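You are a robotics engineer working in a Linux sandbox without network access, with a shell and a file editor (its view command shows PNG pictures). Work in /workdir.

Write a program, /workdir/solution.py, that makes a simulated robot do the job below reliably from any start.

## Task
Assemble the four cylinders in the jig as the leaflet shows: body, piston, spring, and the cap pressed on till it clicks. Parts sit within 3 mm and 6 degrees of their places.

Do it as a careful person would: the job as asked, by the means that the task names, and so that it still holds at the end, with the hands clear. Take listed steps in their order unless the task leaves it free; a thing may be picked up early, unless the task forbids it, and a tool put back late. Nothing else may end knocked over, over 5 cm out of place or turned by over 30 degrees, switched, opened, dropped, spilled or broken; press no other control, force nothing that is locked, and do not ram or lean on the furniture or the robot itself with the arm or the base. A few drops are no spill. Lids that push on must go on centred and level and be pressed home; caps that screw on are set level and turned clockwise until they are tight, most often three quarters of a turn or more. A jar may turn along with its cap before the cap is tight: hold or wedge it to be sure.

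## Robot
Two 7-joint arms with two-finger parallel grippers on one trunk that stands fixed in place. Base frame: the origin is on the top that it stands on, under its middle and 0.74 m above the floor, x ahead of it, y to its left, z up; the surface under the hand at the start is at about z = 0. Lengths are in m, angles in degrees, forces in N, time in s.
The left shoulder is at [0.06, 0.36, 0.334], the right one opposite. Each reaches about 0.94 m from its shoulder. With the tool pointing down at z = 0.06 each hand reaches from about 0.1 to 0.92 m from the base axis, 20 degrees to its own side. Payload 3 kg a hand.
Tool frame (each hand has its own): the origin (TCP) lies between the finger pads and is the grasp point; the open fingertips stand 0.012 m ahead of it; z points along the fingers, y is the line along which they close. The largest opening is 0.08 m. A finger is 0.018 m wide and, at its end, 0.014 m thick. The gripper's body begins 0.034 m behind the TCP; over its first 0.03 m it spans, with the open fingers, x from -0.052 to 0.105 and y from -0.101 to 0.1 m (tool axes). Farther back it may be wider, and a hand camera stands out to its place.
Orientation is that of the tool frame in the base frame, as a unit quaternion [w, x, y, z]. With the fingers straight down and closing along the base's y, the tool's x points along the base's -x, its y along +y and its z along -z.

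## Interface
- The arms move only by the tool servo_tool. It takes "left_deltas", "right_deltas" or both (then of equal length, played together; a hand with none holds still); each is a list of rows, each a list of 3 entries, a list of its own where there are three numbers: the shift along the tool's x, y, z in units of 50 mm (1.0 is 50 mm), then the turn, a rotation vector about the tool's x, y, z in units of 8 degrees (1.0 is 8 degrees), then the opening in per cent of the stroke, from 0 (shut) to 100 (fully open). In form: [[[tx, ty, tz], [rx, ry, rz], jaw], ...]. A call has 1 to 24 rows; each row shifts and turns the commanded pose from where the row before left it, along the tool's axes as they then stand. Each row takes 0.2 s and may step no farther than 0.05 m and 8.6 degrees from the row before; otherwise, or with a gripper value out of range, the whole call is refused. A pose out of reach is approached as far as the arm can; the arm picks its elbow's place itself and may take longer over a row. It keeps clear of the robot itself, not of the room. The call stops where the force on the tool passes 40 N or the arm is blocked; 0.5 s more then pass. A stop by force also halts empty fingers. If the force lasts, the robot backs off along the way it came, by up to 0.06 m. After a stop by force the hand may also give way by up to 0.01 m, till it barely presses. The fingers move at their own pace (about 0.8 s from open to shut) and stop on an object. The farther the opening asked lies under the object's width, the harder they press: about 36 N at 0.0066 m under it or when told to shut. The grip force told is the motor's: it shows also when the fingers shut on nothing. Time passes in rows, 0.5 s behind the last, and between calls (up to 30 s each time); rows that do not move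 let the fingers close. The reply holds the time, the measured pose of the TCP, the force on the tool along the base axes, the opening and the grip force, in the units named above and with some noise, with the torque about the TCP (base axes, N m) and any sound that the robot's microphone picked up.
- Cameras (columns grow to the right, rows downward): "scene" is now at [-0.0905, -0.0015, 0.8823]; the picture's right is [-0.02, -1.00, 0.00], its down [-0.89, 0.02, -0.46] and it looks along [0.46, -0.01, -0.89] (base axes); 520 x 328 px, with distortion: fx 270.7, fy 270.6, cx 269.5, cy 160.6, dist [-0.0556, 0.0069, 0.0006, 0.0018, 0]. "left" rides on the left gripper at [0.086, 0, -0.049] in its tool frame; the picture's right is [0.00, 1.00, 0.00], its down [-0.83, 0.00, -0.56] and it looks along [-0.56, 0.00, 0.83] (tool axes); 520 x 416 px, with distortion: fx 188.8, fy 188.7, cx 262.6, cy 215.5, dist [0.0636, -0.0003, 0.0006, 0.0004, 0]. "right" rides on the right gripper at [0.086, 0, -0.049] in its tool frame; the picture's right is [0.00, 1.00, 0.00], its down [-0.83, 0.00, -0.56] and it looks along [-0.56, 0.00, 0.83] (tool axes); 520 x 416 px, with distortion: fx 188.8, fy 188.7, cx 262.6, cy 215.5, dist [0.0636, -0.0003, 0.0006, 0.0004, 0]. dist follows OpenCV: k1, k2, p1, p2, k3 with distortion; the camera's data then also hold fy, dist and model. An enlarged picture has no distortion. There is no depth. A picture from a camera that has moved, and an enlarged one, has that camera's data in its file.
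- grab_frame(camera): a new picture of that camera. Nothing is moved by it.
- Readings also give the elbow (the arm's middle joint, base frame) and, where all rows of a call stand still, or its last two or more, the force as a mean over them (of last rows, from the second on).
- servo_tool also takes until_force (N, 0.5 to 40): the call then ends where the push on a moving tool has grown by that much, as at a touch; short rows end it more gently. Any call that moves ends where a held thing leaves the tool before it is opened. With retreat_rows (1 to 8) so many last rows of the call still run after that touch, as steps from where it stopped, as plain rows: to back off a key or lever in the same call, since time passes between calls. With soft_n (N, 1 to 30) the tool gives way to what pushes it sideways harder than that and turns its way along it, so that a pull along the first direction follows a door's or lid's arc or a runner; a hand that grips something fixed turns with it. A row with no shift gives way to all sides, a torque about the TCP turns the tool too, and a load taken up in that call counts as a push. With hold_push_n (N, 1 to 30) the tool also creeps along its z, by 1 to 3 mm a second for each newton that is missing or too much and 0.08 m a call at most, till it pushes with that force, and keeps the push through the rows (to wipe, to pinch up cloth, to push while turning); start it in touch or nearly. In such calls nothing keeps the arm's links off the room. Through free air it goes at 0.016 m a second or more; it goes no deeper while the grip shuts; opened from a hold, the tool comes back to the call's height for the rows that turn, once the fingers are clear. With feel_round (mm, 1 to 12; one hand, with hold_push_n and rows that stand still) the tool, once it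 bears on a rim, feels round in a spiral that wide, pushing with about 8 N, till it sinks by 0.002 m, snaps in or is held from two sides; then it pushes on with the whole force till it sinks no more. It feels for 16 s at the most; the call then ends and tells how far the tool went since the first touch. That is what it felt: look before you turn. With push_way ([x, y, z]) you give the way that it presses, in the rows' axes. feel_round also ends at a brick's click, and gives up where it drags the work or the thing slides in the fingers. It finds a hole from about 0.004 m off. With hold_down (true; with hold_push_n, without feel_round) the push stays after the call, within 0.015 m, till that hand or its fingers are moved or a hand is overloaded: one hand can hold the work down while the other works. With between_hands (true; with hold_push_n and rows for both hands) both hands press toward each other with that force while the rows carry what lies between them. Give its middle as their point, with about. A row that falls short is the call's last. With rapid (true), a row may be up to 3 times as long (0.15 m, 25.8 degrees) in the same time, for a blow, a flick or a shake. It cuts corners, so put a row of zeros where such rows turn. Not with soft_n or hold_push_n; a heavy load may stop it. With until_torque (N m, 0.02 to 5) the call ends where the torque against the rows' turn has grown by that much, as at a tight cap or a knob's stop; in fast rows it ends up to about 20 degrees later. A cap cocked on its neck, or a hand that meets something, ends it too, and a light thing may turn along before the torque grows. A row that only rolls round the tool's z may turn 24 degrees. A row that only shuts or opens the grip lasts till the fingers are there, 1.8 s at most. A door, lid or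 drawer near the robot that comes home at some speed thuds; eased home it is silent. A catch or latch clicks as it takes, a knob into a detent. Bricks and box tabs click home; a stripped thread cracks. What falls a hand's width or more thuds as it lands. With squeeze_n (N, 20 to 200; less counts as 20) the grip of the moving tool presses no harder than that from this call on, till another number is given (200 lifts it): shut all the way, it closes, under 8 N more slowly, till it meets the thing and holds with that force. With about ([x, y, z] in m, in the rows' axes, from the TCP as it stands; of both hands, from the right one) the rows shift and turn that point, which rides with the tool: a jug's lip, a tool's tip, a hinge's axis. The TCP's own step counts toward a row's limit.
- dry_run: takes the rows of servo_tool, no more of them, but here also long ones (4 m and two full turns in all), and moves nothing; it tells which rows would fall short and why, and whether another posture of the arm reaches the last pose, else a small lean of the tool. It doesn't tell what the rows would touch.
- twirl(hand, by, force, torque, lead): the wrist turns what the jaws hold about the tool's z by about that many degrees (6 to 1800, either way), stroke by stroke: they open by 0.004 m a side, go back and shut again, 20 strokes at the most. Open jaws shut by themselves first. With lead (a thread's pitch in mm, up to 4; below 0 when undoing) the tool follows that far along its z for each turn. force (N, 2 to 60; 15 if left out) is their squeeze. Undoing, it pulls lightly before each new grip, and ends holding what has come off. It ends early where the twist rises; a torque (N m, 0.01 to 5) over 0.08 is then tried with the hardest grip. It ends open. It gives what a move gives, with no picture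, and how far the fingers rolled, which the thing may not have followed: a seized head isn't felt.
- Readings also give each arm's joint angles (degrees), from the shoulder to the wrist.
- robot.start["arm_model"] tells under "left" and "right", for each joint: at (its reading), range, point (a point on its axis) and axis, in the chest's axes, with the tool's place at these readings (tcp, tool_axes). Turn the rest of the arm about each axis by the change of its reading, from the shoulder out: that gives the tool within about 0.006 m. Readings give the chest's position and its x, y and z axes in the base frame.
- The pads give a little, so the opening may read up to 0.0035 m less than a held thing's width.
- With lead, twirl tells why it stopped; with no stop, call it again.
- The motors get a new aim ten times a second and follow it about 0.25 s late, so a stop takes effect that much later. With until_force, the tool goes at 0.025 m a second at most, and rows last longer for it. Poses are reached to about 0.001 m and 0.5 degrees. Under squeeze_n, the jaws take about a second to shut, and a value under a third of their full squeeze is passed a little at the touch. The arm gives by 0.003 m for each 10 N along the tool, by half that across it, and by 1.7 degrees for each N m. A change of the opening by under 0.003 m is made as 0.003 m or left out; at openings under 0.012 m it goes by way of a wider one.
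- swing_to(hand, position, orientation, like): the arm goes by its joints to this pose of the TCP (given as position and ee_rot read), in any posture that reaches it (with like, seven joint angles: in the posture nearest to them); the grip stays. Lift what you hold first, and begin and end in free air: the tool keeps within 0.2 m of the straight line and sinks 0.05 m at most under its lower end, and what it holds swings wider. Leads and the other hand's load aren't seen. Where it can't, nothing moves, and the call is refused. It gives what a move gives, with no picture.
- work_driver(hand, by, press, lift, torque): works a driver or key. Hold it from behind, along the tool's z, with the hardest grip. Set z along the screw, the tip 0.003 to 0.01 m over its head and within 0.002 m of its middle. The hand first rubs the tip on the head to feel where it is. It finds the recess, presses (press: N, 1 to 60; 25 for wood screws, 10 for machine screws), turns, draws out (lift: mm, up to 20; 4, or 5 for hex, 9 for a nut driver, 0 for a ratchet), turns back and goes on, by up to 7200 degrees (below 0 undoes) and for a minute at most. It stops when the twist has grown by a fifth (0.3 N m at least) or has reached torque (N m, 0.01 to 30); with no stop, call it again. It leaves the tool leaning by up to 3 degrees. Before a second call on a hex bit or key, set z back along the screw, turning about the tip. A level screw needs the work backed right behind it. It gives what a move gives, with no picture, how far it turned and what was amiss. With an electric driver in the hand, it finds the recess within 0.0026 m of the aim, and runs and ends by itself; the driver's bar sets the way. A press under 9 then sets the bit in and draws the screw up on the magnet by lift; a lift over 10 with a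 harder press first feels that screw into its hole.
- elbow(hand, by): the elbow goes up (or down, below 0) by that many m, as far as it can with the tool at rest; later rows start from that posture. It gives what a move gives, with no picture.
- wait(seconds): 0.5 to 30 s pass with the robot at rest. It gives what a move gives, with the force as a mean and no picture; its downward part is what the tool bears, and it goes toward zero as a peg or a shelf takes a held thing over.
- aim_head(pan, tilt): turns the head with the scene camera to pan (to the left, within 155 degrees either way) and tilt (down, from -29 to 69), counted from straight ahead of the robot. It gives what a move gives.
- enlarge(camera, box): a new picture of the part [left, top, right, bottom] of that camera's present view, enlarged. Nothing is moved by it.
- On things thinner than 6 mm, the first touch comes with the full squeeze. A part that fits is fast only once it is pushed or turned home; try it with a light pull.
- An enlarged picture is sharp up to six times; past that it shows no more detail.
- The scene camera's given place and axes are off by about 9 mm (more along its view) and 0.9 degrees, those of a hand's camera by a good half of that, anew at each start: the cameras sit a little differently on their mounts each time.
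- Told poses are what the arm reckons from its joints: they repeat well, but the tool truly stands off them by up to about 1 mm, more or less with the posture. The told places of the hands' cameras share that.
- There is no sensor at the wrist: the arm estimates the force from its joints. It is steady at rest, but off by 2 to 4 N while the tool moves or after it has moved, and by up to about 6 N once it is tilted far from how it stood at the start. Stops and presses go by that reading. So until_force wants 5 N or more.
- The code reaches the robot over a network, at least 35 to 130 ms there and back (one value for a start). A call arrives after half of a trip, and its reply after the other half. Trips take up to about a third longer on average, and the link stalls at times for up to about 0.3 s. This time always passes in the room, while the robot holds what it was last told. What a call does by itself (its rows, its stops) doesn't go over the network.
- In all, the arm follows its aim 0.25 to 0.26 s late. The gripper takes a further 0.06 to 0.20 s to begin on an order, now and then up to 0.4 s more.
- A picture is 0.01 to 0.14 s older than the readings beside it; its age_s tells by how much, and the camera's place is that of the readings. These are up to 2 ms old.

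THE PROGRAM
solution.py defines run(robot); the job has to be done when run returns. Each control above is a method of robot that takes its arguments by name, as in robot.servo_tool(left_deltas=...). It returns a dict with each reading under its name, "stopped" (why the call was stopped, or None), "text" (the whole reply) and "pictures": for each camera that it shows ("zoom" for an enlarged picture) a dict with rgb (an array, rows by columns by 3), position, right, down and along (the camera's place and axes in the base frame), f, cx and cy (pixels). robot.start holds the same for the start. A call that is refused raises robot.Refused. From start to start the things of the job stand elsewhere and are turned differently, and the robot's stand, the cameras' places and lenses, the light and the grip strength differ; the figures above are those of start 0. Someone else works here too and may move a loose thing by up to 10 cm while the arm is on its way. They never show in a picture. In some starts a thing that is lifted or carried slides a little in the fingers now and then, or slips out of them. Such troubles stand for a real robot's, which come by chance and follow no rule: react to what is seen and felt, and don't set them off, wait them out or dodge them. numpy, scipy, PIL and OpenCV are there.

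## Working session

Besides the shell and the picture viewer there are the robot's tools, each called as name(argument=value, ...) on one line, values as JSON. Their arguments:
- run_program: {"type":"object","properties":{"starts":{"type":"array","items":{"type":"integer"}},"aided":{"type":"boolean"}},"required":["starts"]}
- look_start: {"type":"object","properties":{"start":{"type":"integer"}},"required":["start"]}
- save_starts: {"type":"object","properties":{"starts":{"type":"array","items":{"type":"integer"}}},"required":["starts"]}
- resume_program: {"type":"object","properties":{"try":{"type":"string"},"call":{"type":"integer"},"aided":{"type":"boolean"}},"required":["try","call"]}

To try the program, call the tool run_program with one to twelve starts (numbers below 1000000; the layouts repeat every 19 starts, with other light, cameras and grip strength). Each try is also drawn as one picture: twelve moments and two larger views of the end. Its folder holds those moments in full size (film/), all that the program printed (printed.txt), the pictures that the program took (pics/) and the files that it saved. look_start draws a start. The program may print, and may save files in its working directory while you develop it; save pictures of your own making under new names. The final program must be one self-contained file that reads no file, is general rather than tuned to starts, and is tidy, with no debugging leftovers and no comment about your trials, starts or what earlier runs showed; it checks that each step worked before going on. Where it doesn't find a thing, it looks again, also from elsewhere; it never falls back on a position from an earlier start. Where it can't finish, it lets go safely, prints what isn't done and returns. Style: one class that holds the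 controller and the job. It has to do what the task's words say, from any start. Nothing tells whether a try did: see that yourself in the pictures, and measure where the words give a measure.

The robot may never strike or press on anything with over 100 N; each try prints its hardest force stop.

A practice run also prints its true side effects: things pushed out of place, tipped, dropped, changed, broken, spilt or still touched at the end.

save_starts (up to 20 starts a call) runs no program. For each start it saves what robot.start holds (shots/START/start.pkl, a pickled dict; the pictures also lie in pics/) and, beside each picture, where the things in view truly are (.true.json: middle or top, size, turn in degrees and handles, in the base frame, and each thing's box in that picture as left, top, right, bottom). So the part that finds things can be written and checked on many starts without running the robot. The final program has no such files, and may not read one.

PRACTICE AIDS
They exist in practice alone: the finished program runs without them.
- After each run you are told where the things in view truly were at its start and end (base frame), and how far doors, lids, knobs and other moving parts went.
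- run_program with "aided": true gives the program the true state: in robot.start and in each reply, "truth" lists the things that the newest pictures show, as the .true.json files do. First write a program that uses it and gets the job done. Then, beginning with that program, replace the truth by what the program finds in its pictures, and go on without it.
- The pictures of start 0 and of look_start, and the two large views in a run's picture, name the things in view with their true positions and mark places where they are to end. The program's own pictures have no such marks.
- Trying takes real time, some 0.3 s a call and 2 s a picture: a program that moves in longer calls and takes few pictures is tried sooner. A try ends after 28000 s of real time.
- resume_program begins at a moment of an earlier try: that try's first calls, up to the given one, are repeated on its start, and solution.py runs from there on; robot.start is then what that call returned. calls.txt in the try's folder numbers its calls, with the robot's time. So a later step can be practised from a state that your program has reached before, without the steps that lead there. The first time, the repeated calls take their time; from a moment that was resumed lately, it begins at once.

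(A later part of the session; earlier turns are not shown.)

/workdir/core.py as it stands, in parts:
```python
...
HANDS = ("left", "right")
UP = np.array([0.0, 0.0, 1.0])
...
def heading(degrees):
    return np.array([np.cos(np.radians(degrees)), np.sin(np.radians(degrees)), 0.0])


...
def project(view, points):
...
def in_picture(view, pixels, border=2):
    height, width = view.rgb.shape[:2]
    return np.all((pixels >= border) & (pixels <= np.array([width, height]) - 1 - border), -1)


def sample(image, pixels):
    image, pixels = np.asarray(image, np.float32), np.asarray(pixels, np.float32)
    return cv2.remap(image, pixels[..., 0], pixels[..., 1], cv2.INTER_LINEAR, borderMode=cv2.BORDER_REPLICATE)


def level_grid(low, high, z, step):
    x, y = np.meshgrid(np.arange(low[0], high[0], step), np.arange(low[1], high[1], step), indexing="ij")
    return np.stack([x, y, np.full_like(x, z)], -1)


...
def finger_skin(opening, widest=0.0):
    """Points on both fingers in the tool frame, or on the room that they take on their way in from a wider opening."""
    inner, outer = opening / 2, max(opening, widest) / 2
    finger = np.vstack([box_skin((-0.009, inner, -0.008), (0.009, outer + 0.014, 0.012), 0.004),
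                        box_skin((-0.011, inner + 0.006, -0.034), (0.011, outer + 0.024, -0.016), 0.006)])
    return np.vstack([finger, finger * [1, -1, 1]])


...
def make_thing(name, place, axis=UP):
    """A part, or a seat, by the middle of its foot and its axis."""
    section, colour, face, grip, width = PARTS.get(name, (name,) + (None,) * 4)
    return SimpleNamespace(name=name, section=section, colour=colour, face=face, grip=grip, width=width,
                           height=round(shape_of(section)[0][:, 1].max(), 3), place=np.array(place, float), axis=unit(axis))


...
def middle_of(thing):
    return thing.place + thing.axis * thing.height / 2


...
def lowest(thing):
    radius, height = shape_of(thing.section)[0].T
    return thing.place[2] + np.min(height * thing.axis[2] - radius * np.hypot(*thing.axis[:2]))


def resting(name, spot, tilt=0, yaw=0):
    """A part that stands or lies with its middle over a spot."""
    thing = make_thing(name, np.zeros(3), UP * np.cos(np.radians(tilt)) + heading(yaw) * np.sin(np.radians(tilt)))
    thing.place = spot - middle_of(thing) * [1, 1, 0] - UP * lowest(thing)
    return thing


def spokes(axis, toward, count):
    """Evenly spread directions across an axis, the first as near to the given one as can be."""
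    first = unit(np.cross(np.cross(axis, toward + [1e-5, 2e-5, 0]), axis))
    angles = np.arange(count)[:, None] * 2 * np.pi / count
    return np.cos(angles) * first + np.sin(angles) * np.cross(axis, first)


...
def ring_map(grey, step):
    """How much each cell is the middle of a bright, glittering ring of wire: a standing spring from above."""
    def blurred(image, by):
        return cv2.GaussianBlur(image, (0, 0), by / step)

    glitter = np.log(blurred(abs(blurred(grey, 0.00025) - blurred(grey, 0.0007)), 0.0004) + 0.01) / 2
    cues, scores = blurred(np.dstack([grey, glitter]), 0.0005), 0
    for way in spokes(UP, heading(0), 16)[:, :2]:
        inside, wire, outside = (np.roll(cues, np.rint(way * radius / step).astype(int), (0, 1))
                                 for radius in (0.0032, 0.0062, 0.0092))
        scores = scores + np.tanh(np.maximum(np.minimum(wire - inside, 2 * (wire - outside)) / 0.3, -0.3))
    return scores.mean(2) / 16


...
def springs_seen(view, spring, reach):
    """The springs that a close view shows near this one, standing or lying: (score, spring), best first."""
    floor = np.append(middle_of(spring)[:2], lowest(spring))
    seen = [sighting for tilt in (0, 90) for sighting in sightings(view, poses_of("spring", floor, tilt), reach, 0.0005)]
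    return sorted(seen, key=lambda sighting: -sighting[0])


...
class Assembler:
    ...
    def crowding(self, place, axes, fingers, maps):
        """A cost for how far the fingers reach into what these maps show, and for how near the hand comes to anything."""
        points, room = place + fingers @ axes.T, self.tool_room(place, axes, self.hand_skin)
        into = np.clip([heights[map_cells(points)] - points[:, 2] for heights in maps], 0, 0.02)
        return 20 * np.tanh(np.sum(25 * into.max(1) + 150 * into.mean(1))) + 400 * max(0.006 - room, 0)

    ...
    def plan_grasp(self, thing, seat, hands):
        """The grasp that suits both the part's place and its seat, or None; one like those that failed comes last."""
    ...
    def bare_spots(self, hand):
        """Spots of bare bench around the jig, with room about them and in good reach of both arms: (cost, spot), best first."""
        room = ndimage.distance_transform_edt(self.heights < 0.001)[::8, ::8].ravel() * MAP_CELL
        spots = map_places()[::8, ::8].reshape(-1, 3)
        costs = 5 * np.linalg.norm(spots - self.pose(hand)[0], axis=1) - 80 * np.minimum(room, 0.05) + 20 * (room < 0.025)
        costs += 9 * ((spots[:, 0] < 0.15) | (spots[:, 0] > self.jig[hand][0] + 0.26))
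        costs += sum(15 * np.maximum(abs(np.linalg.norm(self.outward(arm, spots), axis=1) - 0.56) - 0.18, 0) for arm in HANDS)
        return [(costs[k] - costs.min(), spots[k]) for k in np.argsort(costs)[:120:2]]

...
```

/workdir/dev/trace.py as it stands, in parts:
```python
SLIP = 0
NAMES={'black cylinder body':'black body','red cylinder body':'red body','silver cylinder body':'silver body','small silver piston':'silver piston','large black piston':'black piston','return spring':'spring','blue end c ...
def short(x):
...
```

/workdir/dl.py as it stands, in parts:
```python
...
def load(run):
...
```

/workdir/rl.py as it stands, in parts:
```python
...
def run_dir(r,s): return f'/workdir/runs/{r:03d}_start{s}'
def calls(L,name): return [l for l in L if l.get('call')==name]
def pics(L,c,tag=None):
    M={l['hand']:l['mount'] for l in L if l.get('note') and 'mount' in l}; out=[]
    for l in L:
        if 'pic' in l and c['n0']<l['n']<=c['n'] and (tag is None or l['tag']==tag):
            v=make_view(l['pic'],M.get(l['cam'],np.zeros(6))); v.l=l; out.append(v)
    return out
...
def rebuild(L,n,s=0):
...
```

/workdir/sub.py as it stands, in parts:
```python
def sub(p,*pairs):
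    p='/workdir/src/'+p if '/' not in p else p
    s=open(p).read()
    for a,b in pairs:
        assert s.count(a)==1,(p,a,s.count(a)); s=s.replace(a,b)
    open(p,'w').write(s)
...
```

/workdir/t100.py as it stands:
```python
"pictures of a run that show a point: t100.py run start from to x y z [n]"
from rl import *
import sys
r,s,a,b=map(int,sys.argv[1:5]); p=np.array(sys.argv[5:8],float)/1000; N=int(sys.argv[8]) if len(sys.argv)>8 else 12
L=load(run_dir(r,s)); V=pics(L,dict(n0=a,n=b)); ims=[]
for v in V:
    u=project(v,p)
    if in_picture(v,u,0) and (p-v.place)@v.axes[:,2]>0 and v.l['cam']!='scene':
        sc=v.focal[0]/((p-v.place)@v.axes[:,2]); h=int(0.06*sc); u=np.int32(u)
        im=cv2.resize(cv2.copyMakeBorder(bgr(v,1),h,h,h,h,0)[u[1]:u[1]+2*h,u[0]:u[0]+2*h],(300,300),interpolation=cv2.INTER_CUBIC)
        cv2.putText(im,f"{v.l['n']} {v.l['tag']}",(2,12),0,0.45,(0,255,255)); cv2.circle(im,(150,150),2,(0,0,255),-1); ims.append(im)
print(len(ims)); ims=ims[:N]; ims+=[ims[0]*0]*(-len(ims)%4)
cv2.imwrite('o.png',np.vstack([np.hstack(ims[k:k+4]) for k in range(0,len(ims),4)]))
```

View /workdir/o1.png

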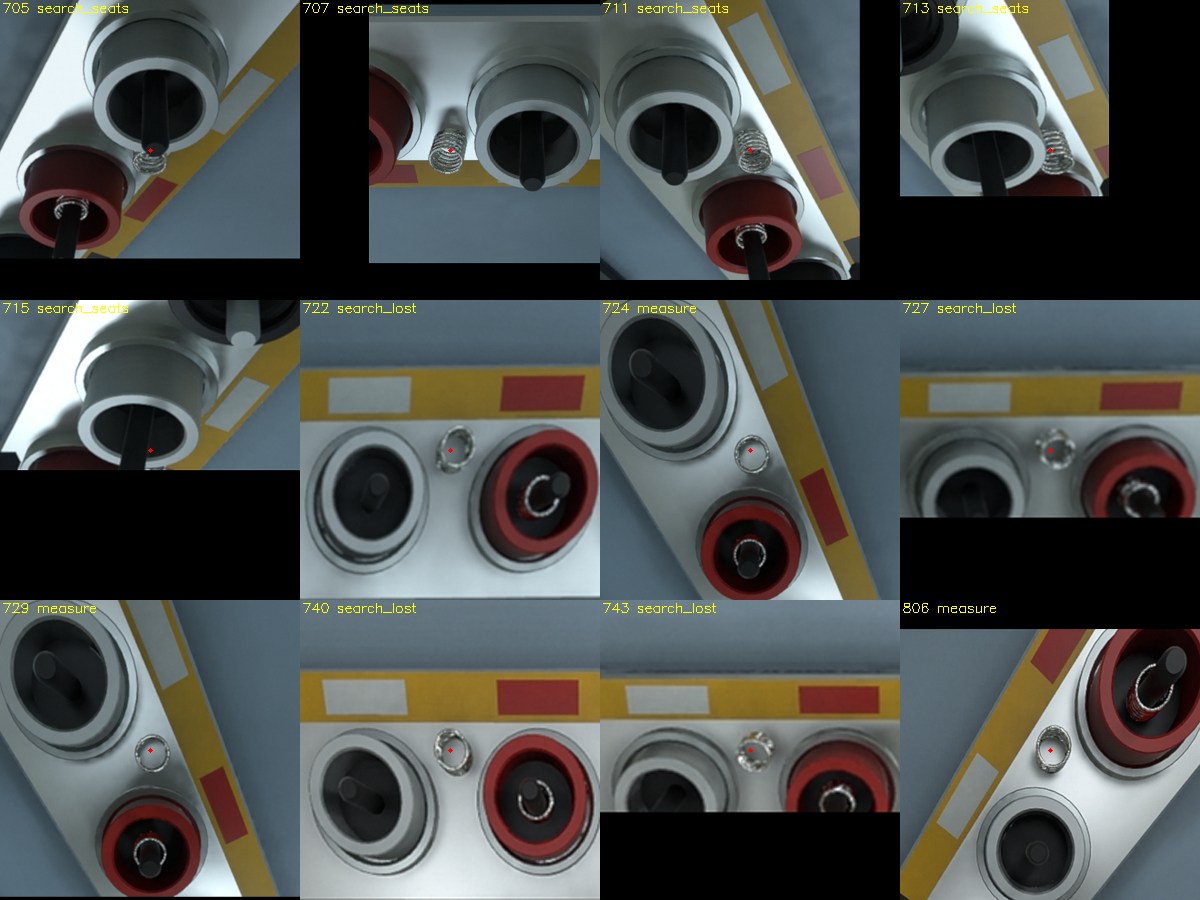

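```bash
cd /workdir && ls runs/036_start147/film | tail -3; python3 t100.py 36 147 310 1700 50 -140 10 8; cp o.png o1.png
```

```text
09_1572s.png
10_2147s.png
11_2495s.png
10
```

View /workdir/runs/036_start147/film.png

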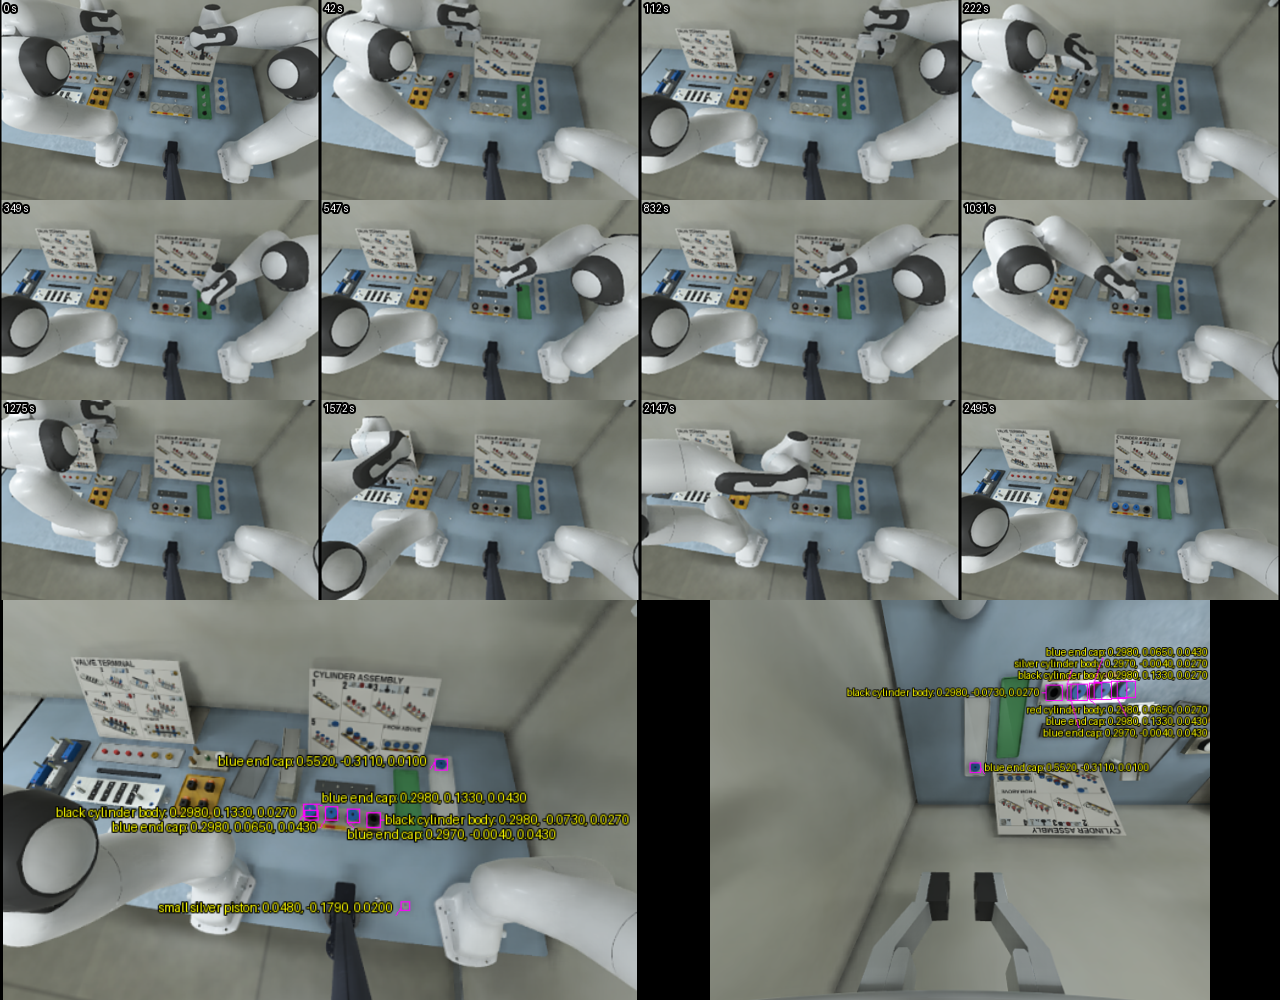

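View /workdir/o1.png

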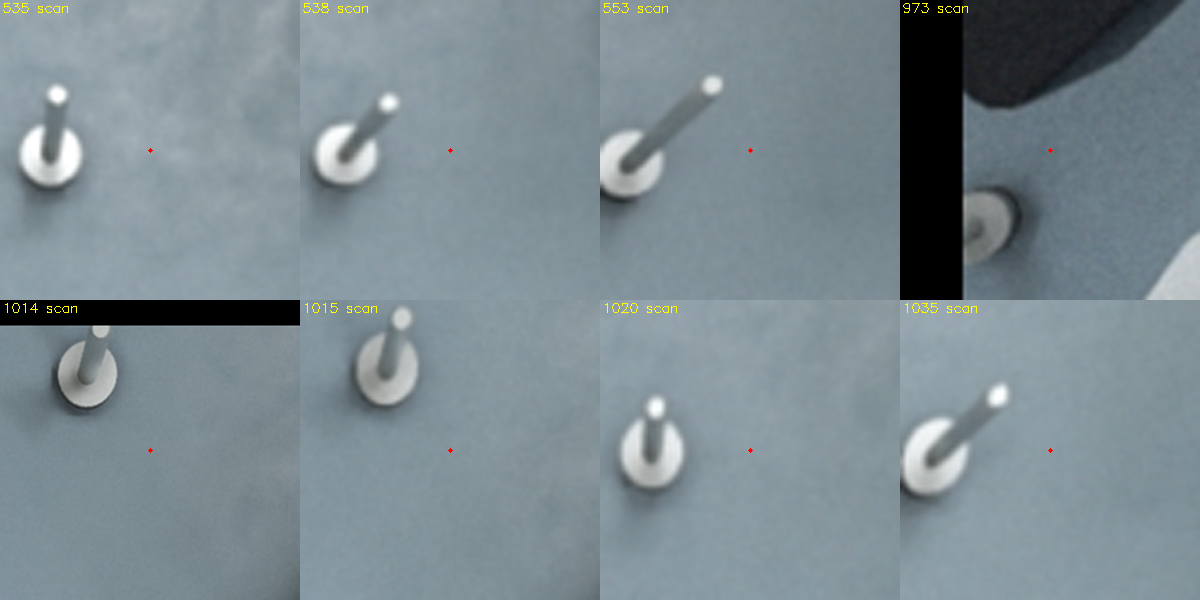

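```bash
cd /workdir && cat > t101.py <<'E'
from rl import *
L=load(run_dir(36,147)); a=rebuild(L,476,147)
for x in (0.08,0.04,0.0):
    row=[]
    for y in (-0.22,-0.18,-0.12,-0.06,0.0,0.06,0.12,0.18,0.22):
        ok=''
        for th in (make_thing('silver piston',[x,y,0]),resting('spring',np.array([x,y,0]),90,30),make_thing('cap',[x,y,0])):
            ch=a.plan_grasp(th,2,HANDS); ok+=ch[0][0] if ch else '-'
        row.append(ok)
    print(x,row,flush=True)
E
python3 t101.py > a.txt &
cat > t102.py <<'E'
from rl import *
def cues(grey, step):
    def blurred(image, by): return cv2.GaussianBlur(image, (0, 0), by / step)
    glitter = np.log(blurred(abs(blurred(grey, 0.00025) - blurred(grey, 0.0007)), 0.0004) + 0.01) / 2
    cues, scores = blurred(np.dstack([grey, glitter]), 0.0005), 0
    for way in spokes(UP, heading(0), 16)[:, :2]:
        inside, wire, outside = (np.roll(cues, np.rint(way * radius / step).astype(int), (0, 1)) for radius in (0.0032, 0.0062, 0.0092))
        scores = scores + np.tanh(np.maximum(np.minimum(wire - inside, 2 * (wire - outside)) / 0.3, -0.3))
    return scores/16
pos,neg=[],[]
for r,s in [(36,148),(36,144),(36,150),(36,147),(33,120),(33,121),(33,123),(33,126),(34,138),(34,130)]:
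    L=load(run_dir(r,s))
    for c in calls(L,'measure'):
        th=c['args'][1][0]
        if th.name!='spring': continue
        for v in pics(L,c):
            step=0.00025; sh=level_grid((-0.034,)*2,(0.034,)*2,0,step); base=np.append(middle_of(th)[:2],lowest(th)+0.0105)
            px=project(v,base+sh); m=cues(np.log(sample(v.rgb,px).min(2)+15),step)*in_picture(v,px,16)[...,None]; m=m[64:-64,64:-64]; P=(base+sh)[64:-64,64:-64]
            free=np.ones(m.shape[:2],bool)
            for t in v.l['truth'] or []:
                if NAMES.get(t['name'])=='spring':
                    near=np.linalg.norm((P-t['centre'])[...,:2],axis=2)<0.005
                    if near.any() and t['tilt']%180<20 or near.any() and t['tilt']>160:
                        k=np.argmax((m.mean(2)*near)); pos.append((s,c['n'],t['centre'][2],*m.reshape(-1,2)[k],(m[...,1]*near).max()))
                    free&=np.linalg.norm((P-t['centre'])[...,:2],axis=2)>0.009
            neg.append((s,c['n'],(m.mean(2)*free).max(),(m[...,1]*free).max()))
pos,neg=np.array(pos),np.array(neg); np.set_printoptions(precision=2,suppress=True)
print(len(pos),len(neg)); print(pos[np.argsort(pos[:,3]+pos[:,4])][:22]); print(np.percentile(pos[:,3:],[0,10,50],axis=0)); print(neg[np.argsort(-neg[:,3])][:12]); print(neg[np.argsort(-neg[:,2])][:6])
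E
python3 t102.py; wait; cat a.txt
```

```text
101 168
[[ 147.   1667.      0.03    0.17    0.24    0.53]
 [ 148.   1053.      0.03    0.16    0.27    0.28]
 [ 148.   1394.      0.03    0.18    0.26    0.28]
 [ 148.   1225.      0.03    0.21    0.23    0.27]
 [ 148.   1564.      0.03    0.18    0.27    0.31]
 [ 148.    812.      0.03    0.23    0.25    0.29]
 [ 148.    724.      0.02   -0.29    0.83    0.83]
 [ 148.   1478.      0.02   -0.27    0.84    0.85]
 [ 148.   1488.      0.02   -0.26    0.84    0.84]
 [ 148.   1310.      0.02   -0.28    0.87    0.87]
 [ 148.   1135.      0.02   -0.29    0.87    0.87]
 [ 148.    729.      0.02   -0.27    0.86    0.86]
 [ 148.   1320.      0.02   -0.18    0.83    0.83]
 [ 148.   1145.      0.02   -0.2     0.86    0.86]
 [ 148.    976.      0.02   -0.17    0.85    0.86]
 [ 148.    966.      0.02   -0.13    0.86    0.89]
 [ 144.    572.      0.02    0.14    0.65    0.68]
 [ 144.    597.      0.02    0.1     0.79    0.83]
 [ 144.    595.      0.02    0.17    0.85    0.9 ]
 [ 123.    413.      0.01    0.94    0.43    0.44]
 [ 150.    584.      0.05    0.91    0.52    0.52]
 [ 123.    448.      0.01    0.94    0.51    0.52]]
[[-0.29  0.23  0.27]
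 [ 0.1   0.52  0.54]
 [ 0.88  0.95  0.96]]
[[ 150.    433.      0.3     0.6 ]
 [ 148.    806.      0.15    0.54]
 [ 138.    440.      0.18    0.54]
 [ 138.    442.      0.19    0.53]
 [ 150.    652.      0.11    0.45]
 [ 148.   1145.      0.17    0.44]
 [ 148.    966.      0.19    0.43]
 [ 147.   1663.      0.15    0.43]
 [ 148.   1390.      0.2     0.42]
 [ 144.    595.      0.12    0.42]
 [ 148.   1488.      0.14    0.42]
 [ 148.   1310.      0.17    0.42]]
[[ 150.    433.      0.3     0.6 ]
 [ 121.    479.      0.29    0.36]
 [ 121.    481.      0.27    0.33]
 [ 148.   1560.      0.22    0.41]
 [ 148.   1049.      0.22    0.35]
 [ 148.   1221.      0.22    0.39]]
0.08 ['-l-', 'lll', 'lll', 'lll', 'rrl', 'lrl', 'rrr', 'rrr', '-r-']
0.04 ['---', '-l-', 'lll', '-l-', '---', '-l-', 'rrr', '---', '---']
0.0 ['---', '---', '---', '---', '---', '---', '---', '---', '---']
```

```bash
cd /workdir && python3 - <<'E'
from sub import *
sub('16_find.py',('''    """How much each cell is the middle of a bright, glittering ring of wire: a standing spring from above."""''',
'''    """How much each cell is the middle of a bright, glittering ring of wire: a standing spring from above.

    On a bright floor the glitter alone has to tell.
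    """'''),
('''    return scores.mean(2) / 16
''','''    return np.maximum(scores.mean(2) / 16, scores[..., 1] / 16 - 0.25)
'''))
sub('60_handle.py',('(spots[:, 0] < 0.15) | (spots[:, 0] > self.jig[hand][0] + 0.26)','abs(spots[:, 0] - self.jig[hand][0] - 0.095) > 0.165'))
E
./build.sh trace; (python3 t99.py 34:128 34:129 34:130 34:131 34:132 34:133 36:144 36:145 36:146 36:147 > a.txt &  python3 t99.py 34:134 34:135 34:136 34:137 34:138 34:139 36:148 36:149 36:150 36:151 > b.txt; wait); cat a.txt b.txt
cat > t103.py <<'E'
from rl import *
L=load(run_dir(36,148)); a=rebuild(L,724,148)
for c in calls(L,'measure'):
    if c['n'] in (724,729,966,976):
        print([(round(s,2),short(t)) for s,t in springs_seen(pics(L,c)[0],c['args'][1][0],0.018)][:2])
th=make_thing('spring',[0.281,0.080,0.014])
for k in range(3):
    ch=a.plan_grasp(th,2,HANDS); print(short(ch[:3]),a.crowding(*ch[1:3],finger_skin(0.027),[a.heights])); a.failed_grasps.append(ch)
E
python3 t103.py; awk '{n=length($0); if(n>140)a++; else if(n>130)b++; else if(n>120)c++} END{print a,b,c,NR}' core.py; python3 -m black --version; python3 -m pyflakes core.py; python3 -m pycodestyle --version
```

```text
34 128 24 old 15 new 16 worst 1.2 cpu 22.7
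34 129 24 old 15 new 16 worst 393.9 cpu 24.3
34 130 24 old 15 new 16 worst 1.6 cpu 23.9
34 131 24 old 15 new 16 worst 1.1 cpu 22.9
34 132 24 old 15 new 16 worst 1.4 cpu 43.8
34 133 24 old 15 new 16 worst 272.2 cpu 24.0
36 144 24 old 15 new 16 worst 1.9 cpu 24.9
36 145 24 old 15 new 16 worst 1.1 cpu 24.2
36 146 24 old 15 new 16 worst 2.4 cpu 37.2
36 147 24 old 15 new 16 worst 1.4 cpu 24.2
34 134 24 old 14 new 16 worst 92.5 cpu 23.6
34 135 24 old 15 new 16 worst 1.8 cpu 39.8
34 136 24 old 15 new 16 worst 1.5 cpu 23.5
34 137 24 old 15 new 16 worst 3.0 cpu 22.5
34 138 24 old 15 new 16 worst 2.9 cpu 43.8
34 139 24 old 15 new 16 worst 1.4 cpu 22.9
36 148 24 old 15 new 16 worst 2.8 cpu 40.0
36 149 24 old 15 new 16 worst 1.9 cpu 24.5
36 150 24 old 15 new 16 worst 2.0 cpu 23.8
36 151 24 old 15 new 16 worst 263.0 cpu 23.5
[(0.58, '<spring [281.4, 82.3, 14.0] ax[0.0, 0.0, 1.0]>'), (np.float64(0.34), '<spring [290.5, 61.1, 21.0] ax[-0.44, 0.9, 0.0]>')]
[(0.61, '<spring [281.1, 82.1, 14.0] ax[0.0, 0.0, 1.0]>'), (np.float64(0.32), '<spring [290.2, 60.7, 21.0] ax[-0.47, 0.88, 0.0]>')]
[(0.64, '<spring [281.4, 81.9, 14.0] ax[0.0, 0.0, 1.0]>'), (np.float64(0.33), '<spring [290.1, 60.4, 21.0] ax[-0.47, 0.88, 0.0]>')]
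[(0.61, '<spring [281.5, 82.2, 14.0] ax[0.0, 0.0, 1.0]>'), (np.float64(0.32), '<spring [290.4, 60.6, 21.0] ax[-0.47, 0.88, 0.0]>')]
[right, [281.0, 80.0, 33.7], R(yaw 90 tilt -10)] 5.002252992983771
[left, [281.0, 80.0, 34.2], R(yaw -90 tilt 15)] 5.25081954257596
[right, [281.0, 80.0, 34.2], R(yaw 90 tilt 15)] 7.38768628888508
 12 60 1879
python3.13: No module named black
python3.13: No module named pyflakes
python3.13: No module named pycodestyle
```

```bash
cd /workdir && python3 - <<'E'
from sub import *
sub('16_find.py',('''    On a bright floor the glitter alone has to tell.''','''    On a bright floor the glitter alone has to tell, which it does only in a fine raster.'''),
('''    return np.maximum(scores.mean(2) / 16, scores[..., 1] / 16 - 0.25)
''','''    return np.maximum(scores.mean(2) / 16, (scores[..., 1] / 16 - 0.25) * (step < 0.0004))
'''))
E
./build.sh trace; (python3 t99.py 34:129 34:133 > a.txt &  python3 t99.py 34:134 36:151 > b.txt; wait); cat a.txt b.txt; python3 t103.py | head -2; awk '{n=length($0); if(n>120) print FILENAME":"FNR": "n}' src/*.py | wc -l; awk '{n=length($0); if(n>120) print}' src/*.py
```

```text
34 129 24 old 15 new 16 worst 2.9 cpu 42.5
34 133 24 old 15 new 16 worst 2.7 cpu 41.2
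34 134 24 old 14 new 16 worst 2.2 cpu 40.1
36 151 24 old 15 new 16 worst 1.1 cpu 41.6
[(0.58, '<spring [281.4, 82.3, 14.0] ax[0.0, 0.0, 1.0]>'), (np.float64(0.34), '<spring [290.5, 61.1, 21.0] ax[-0.44, 0.9, 0.0]>')]
[(0.61, '<spring [281.1, 82.1, 14.0] ax[0.0, 0.0, 1.0]>'), (np.float64(0.32), '<spring [290.2, 60.7, 21.0] ax[-0.47, 0.88, 0.0]>')]
72
# The parts: section, colour, a spot on the face that shows it (radius, height), the height of the grip and the width there.
# The fingers' opening beyond a part's width, their opening for pressing a cap, and the lean at which a part still goes in.
    for middle, size, count, way in [(np.zeros(3), STRIP_SIZE, 30, -1)] + [(m, LABEL_SIZE, 10, 1) for m in label_middles()]:
    """The heights of what stands on the bench: flat things as trays, tall ones roofed by a plane, wide ones as boards."""
    covered = cv2.morphologyEx(np.uint8(covered), cv2.MORPH_OPEN, cv2.getStructuringElement(cv2.MORPH_ELLIPSE, (11, 11))) > 0
            roof = least_squares(lambda plane: places[tall] @ plane - rims[tall], np.zeros(3), loss="cauchy", f_scale=0.005).x
    """Heights in which a tray that holds none of these things counts as a holder, and a wide one as full of other stock."""
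    return shape_of(thing.section)[1][np.clip(height * 1e4 + 10, 0, 599).astype(int), np.clip(radius * 1e4, 0, 299).astype(int)]
                           height=round(shape_of(section)[0][:, 1].max(), 3), place=np.array(place, float), axis=unit(axis))
    section = np.vstack([np.linspace(a, b, 2 + int(np.linalg.norm(b - a) / 0.002)) for a, b in zip(corners, np.roll(corners, -1, 0))])
    return unit(np.stack([np.sum(right ** 2 - down ** 2, 2), np.sum(2 * right * down, 2)], -1)) * contrast / (contrast + 0.08)
    field = cv2.GaussianBlur(np.float32(view.fields[blur]), (0, 0), spread) * float(np.hypot(1, spread / np.hypot(blur, 0.5)))
    return points[used], np.stack([across ** 2 - along ** 2, -2 * along * across], -1) / max(used.sum(), len(used) / 2, 1)
        return np.array([np.sum(sample(field, project(view, (points - pivot) @ rotation + pivot + shift)[None]) * weights)
    """Things moved as one to where they fit the views best; ways are the shifts and turns (six numbers) open to them."""
        return match_strip(view, around[:2] - reach, around[:2] + reach, around[3] + np.radians(np.arange(-6, 7, 2)), 0.0015)
        pixels, normals, strength = seek_edges(view, on_jig(jig, points), tangents @ turned(UP * jig[3]).T, reach, colour)
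                jig = least_squares(lambda pose: edge_misses(view, on_jig(pose, points), found), jig, loss="soft_l1", x_scale=0.001).x
    wave = np.hypot(*(cv2.GaussianBlur(np.float32(grey * part(phase)), (0, 0), 0.0015 / step) for part in (np.cos, np.sin)))
    inside, beside = np.uint8((along < 0.0045) & (across < 0.003)), np.float32((along < 0.005) & (abs(across - 0.013) < 0.002))
    return float(evenness), moved([spring], 0, UP * np.radians(azimuth(ways[np.argmax(waves)]) - COIL_SLANT - azimuth(spring.axis)))[0]
    maps = np.array([ring_map(grey, step) if stands(spring) else coil_map(grey, step, spring.axis) for spring in springs])
            for score, thing in sightings(tile, poses_of(name, tile.spot + UP * floor, tilt), tile.reach, 0.001) if is_open(thing)]
    now, then = (np.linalg.norm(edge_field(np.float32(rgb), 1.0), axis=2) for rgb in (tile.rgb, sample(earlier.rgb, before)))
    """A part near a point, upright, cocked, on its side or upside down, as views from several sides show it; or None."""
        guesses += [(scores.max(), *moved([thing], shifts[0].reshape(-1, 3)[scores.argmax()])) for thing, scores in zip(things, sum(maps))]
    seen = [sighting for tilt in (0, 90) for sighting in sightings(view, poses_of("spring", floor, tilt), reach, 0.0005)]
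    guesses = [first] if stands(first) else [moved([first], 0, UP * turn)[0] for turn in np.radians(np.arange(-30, 31, 6))]
    ways = np.array([[*across, 0, 0, 0], [*UP, 0, 0, 0], [*ahead, 0, 0, 0], [*np.cross(pitch, middle_of(thing) - tcp), *pitch]])
        free = max((refine([view], moved([thing], shift), ways) for shift in 0.004 * np.array([0 * UP, -UP, ahead, -ahead])), key=score)
    ends = [held] + [altered(held, place=held.place + held.axis * held.height, axis=-held.axis)] * (thing.name == "spring")
    nudges = [(0, 0, 0), (0, 0, 0.004), (-0.003, 0, 0), (0.003, 0, 0)] + [(-0.007, 0, 0), (0.007, 0, 0)] * (not stands(thing))
        return [[((place - last) @ last_axes / 0.05).tolist(), (np.degrees(turn_between(last_axes, axes)) / 8).tolist(), self.jaw[hand]]
        """Keeps a move's readings, any click, and where a held part has got to; tells whether the move ran to its end."""
                                                             orientation=[w, x, y, z], like=np.degrees(joints).tolist()))
        """The room of the tool with its load, and that of the arm, at each posture; none where the arm has met something."""
        """A place raised to a height; with a radius, also drawn in to easy reach and kept so far from the arms' feet."""
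        for radius, knee in itertools.product(np.unique(np.maximum(radius, (0, 0.28, 0.32, 0.37, 0.42))), (0.045, 0.02, 0.0)):
            poses = [(self.gate(hand, place, min(height, place[2] + knee), 0), axes), (self.gate(hand, place, height, radius), axes)]
        """Follows a clear way to a pose, if there is one; tells whether the tool is then there, in about that posture."""
            if self.run_through(hand, leaving) and posture is not None and self.swing_through(hand, *ending[0], posture):
        """Takes the tool to a pose in that posture, over whatever stands between; at need by way of the parked posture."""
            nearest = np.argmin([np.linalg.norm(np.r_[place - step[0], 0.3 * turn_between(axes, step[1])]) for step in trail])
                  + 0.1 * min(self.chain(hand, joints)[0][2], 0.4) - 0.02 * np.linalg.norm(joints - PARKED) for joints in ends]
        """Brings a hand's camera over a point, straight or aslant, or as nearly so as the arm and the things around allow."""
        for turn, tilt, slant, more in itertools.product((0, -45, 45, -100, 100, 180), (8, 22, 36), slants, (0, 0.05, 0.11)):
                cost = abs(turn) / 60 + tilt / 60 + 5 * np.linalg.norm(slant) + 8 * more + abs(column - 0.5) + 12 * hidden
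            score, jig = match_strip(self.frame("scene"), (0.1, -0.5), (0.6, 0.5), np.radians(np.arange(-30, 31, 3)), 0.003)
                if self.go_to_best([(more * 20, hand, aim - (distance + farther + more) * axes[:, 2], axes) for more in (0, 0.03)]):
        yaw, around = azimuth(self.outward(hand, point)), point + 0.048 * box_skin(-np.ones(3), np.ones(3), 2) * [1, 1, 0.4]
            views = [self.enlarge(hand, around) for upward in [UP] + [UP + 0.55 * heading(yaw + way) for way in (-100, 0, 100)]
            earlier = tiles.pop(np.argmin([np.linalg.norm(tile.spot - point) + 0.07 * self.is_parked(tile.stand[0]) for tile in tiles]))
                    if self.missing(name) == missing and sum(np.linalg.norm(spot - other) < 0.02 for other in examined) < 2:
        view = self.enlarge(hand, middle_of(first) + (0.025 + reach) * box_skin(-np.ones(3), np.ones(3), 2) * [1, 1, 0.3])
        return [spring for score, spring in springs_seen(view, first, reach) if score > least and self.is_new(spring)][:1] or None
        """A cost for how far the fingers reach into what these maps show, and for how near the hand comes to anything."""
            return finger_skin(handle.width + JAW_ROOM, opening_for(handle, place, axes)) if taken else finger_skin(opening)
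        options = [(cost + self.crowding(place, axes, fingers(place, axes), maps) + 0.6 * self.is_parked(hand), hand, place, axes)
        if self.pose(hand)[0][2] < (place + stretch)[2] or self.glide(hand, place + stretch, axes, step=0.005, until_force=10):
        return held is not None and -0.004 < self.state[f"{hand}_opening"] - held.width < 0.002 + 0.005 * (held.name == "spring")
                cost += (failed_hand == hand and apart < 0.035) + (3 + 6 * np.exp(-twisted / 0.1)) * np.exp(-(apart / 0.012) ** 2)
        """Pairs of clear poses in which the two hands face each other, a part's top toward the one that is to take it."""
        options = [(10 * spot[2], giver, spot - axes @ held.place, axes) for spot in np.array(PASSING_SPOTS) for axes in turns]
            for taking in self.clear_ones([(0, taker, place, axes_from(-top, way * giving[2][:, 0])) for way in (1, -1)], 0.06):
        taking = next((taking for giving, taking in itertools.islice(self.passing_poses(giver), 5) if self.travel(*giving)), None)
            if self.glide(taker, meeting + 0.03 * thing.axis, step=0.015) and self.glide(taker, meeting, step=0.005, until_force=10):
        """Spots of bare bench around the jig, with room about them and in good reach of both arms: (cost, spot), best first."""
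        costs = 5 * np.linalg.norm(spots - self.pose(hand)[0], axis=1) - 80 * np.minimum(room, 0.05) + 20 * (room < 0.025)
        costs += sum(15 * np.maximum(abs(np.linalg.norm(self.outward(arm, spots), axis=1) - 0.56) - 0.18, 0) for arm in HANDS)
                                for cost, spot in self.bare_spots(hand) for yaw in range(0, 360, 30)], held.width + JAW_ROOM)
            if self.lower(hand, place, axes, UP * (entry - home + 0.006)) > enough and "body" in held.name and self.holds(hand):
        choice = self.plan([(0, hand, cap.place + above, tool_axes(yaw)) for hand in HANDS for yaw in range(0, 360, 15)], PRESS_OPENING)
```

```bash
cd /workdir && for r in 024 025 026 027 028 029 030 031 032 034 035; do n=$(ls -d runs/${r}_start* 2>/dev/null | wc -l); inj=$(cat runs/${r}_start*/trace.txt 2>/dev/null | grep -c "^SLIP"); echo "run $r starts $n injected $inj"; grep -H "the held thin" runs/${r}_start*/trace.txt 2>/dev/null | sed 's/runs\///; s/\/trace.txt: */ /; s/ F=.*stop=stopped in/ /' | cut -c1-110; done; for r in 033 036; do grep -H "the held thin" runs/${r}_start*/trace.txt | sed 's/runs\///; s/\/trace.txt: */ /; s/ F=.*stop=stopped in/ /' | cut -c1-110; done
```

```text
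run 024 starts 8 injected 0
024_start8 #1137 servo_tool t=1441.3 left p=[0.1797, -0.0005, 0.0346]  row 4 (left hand): the held thing left 
run 025 starts 8 injected 0
025_start21 #125 servo_tool t=150.6 right p=[0.3555, -0.3618, 0.6879]  row 1 (left hand): the held thing left 
025_start27 #380 servo_tool t=535.5 right p=[0.2481, 0.1068, 0.0875]  row 3 (right hand): the held thing left 
run 026 starts 0 injected 0
run 027 starts 1 injected 0
run 028 starts 8 injected 0
028_start34 #240 servo_tool t=363.9 right p=[0.2985, 0.1145, 0.0705]  row 13 (right hand): the held thing left
028_start34 #360 servo_tool t=510.0 right p=[0.3679, 0.1521, 0.1252]  row 4 (right hand): the held thing left 
028_start56 #121 servo_tool t=166.0 right p=[0.3685, 0.1806, 0.0949]  row 5 (right hand): the held thing left 
028_start56 #263 servo_tool t=399.3 left p=[0.2978, -0.0527, 0.0708]  row 9 (left hand): the held thing left t
run 029 starts 8 injected 58
029_start101 #197 servo_tool t=276.3 right p=[0.3881, 0.3509, 0.1142]  row 4 (right hand): the held thing left
029_start101 #244 servo_tool t=353.4 left p=[0.4726, 0.5229, 0.0796]  row 1 (left hand): the held thing left t
029_start107 #124 servo_tool t=158.5 right p=[0.3674, 0.0797, 0.0888]  row 5 (right hand): the held thing left
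029_start107 #183 servo_tool t=249.0 left p=[0.2972, -0.0218, 0.093]  row 6 (left hand): the held thing left t
029_start107 #394 servo_tool t=574.3 left p=[0.3874, -0.1646, 0.1273]  row 19 (left hand): the held thing left
run 030 starts 8 injected 0
run 031 starts 8 injected 50
031_start101 #175 servo_tool t=236.6 right p=[0.3169, 0.3638, 0.072]  row 5 (right hand): the held thing left 
031_start56 #295 servo_tool t=471.4 left p=[0.1996, 0.0197, 0.0459]  row 1 (left hand): the held thing left th
run 032 starts 2 injected 0
run 034 starts 12 injected 0
034_start128 #151 servo_tool t=213.5 left p=[0.533, 0.3537, 0.0712]  row 5 (left hand): the held thing left th
034_start128 #193 servo_tool t=291.4 left p=[0.3965, 0.3811, 0.0672]  row 5 (left hand): the held thing left t
run 035 starts 4 injected 0
033_start124 #174 servo_tool t=257.5 left p=[0.2985, 0.18, 0.054]  row 4 (left hand): the held thing left the 
033_start125 #463 servo_tool t=781.4 left p=[0.2984, 0.1134, 0.0815]  row 4 (left hand): the held thing left t
033_start125 #498 servo_tool t=840.7 right p=[0.2201, 0.111, 0.0339]  row 1 (right hand): the held thing left 
036_start147 #173 servo_tool t=240.9 left p=[0.2984, -0.005, 0.0526]  row 1 (left hand): the held thing left t
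```

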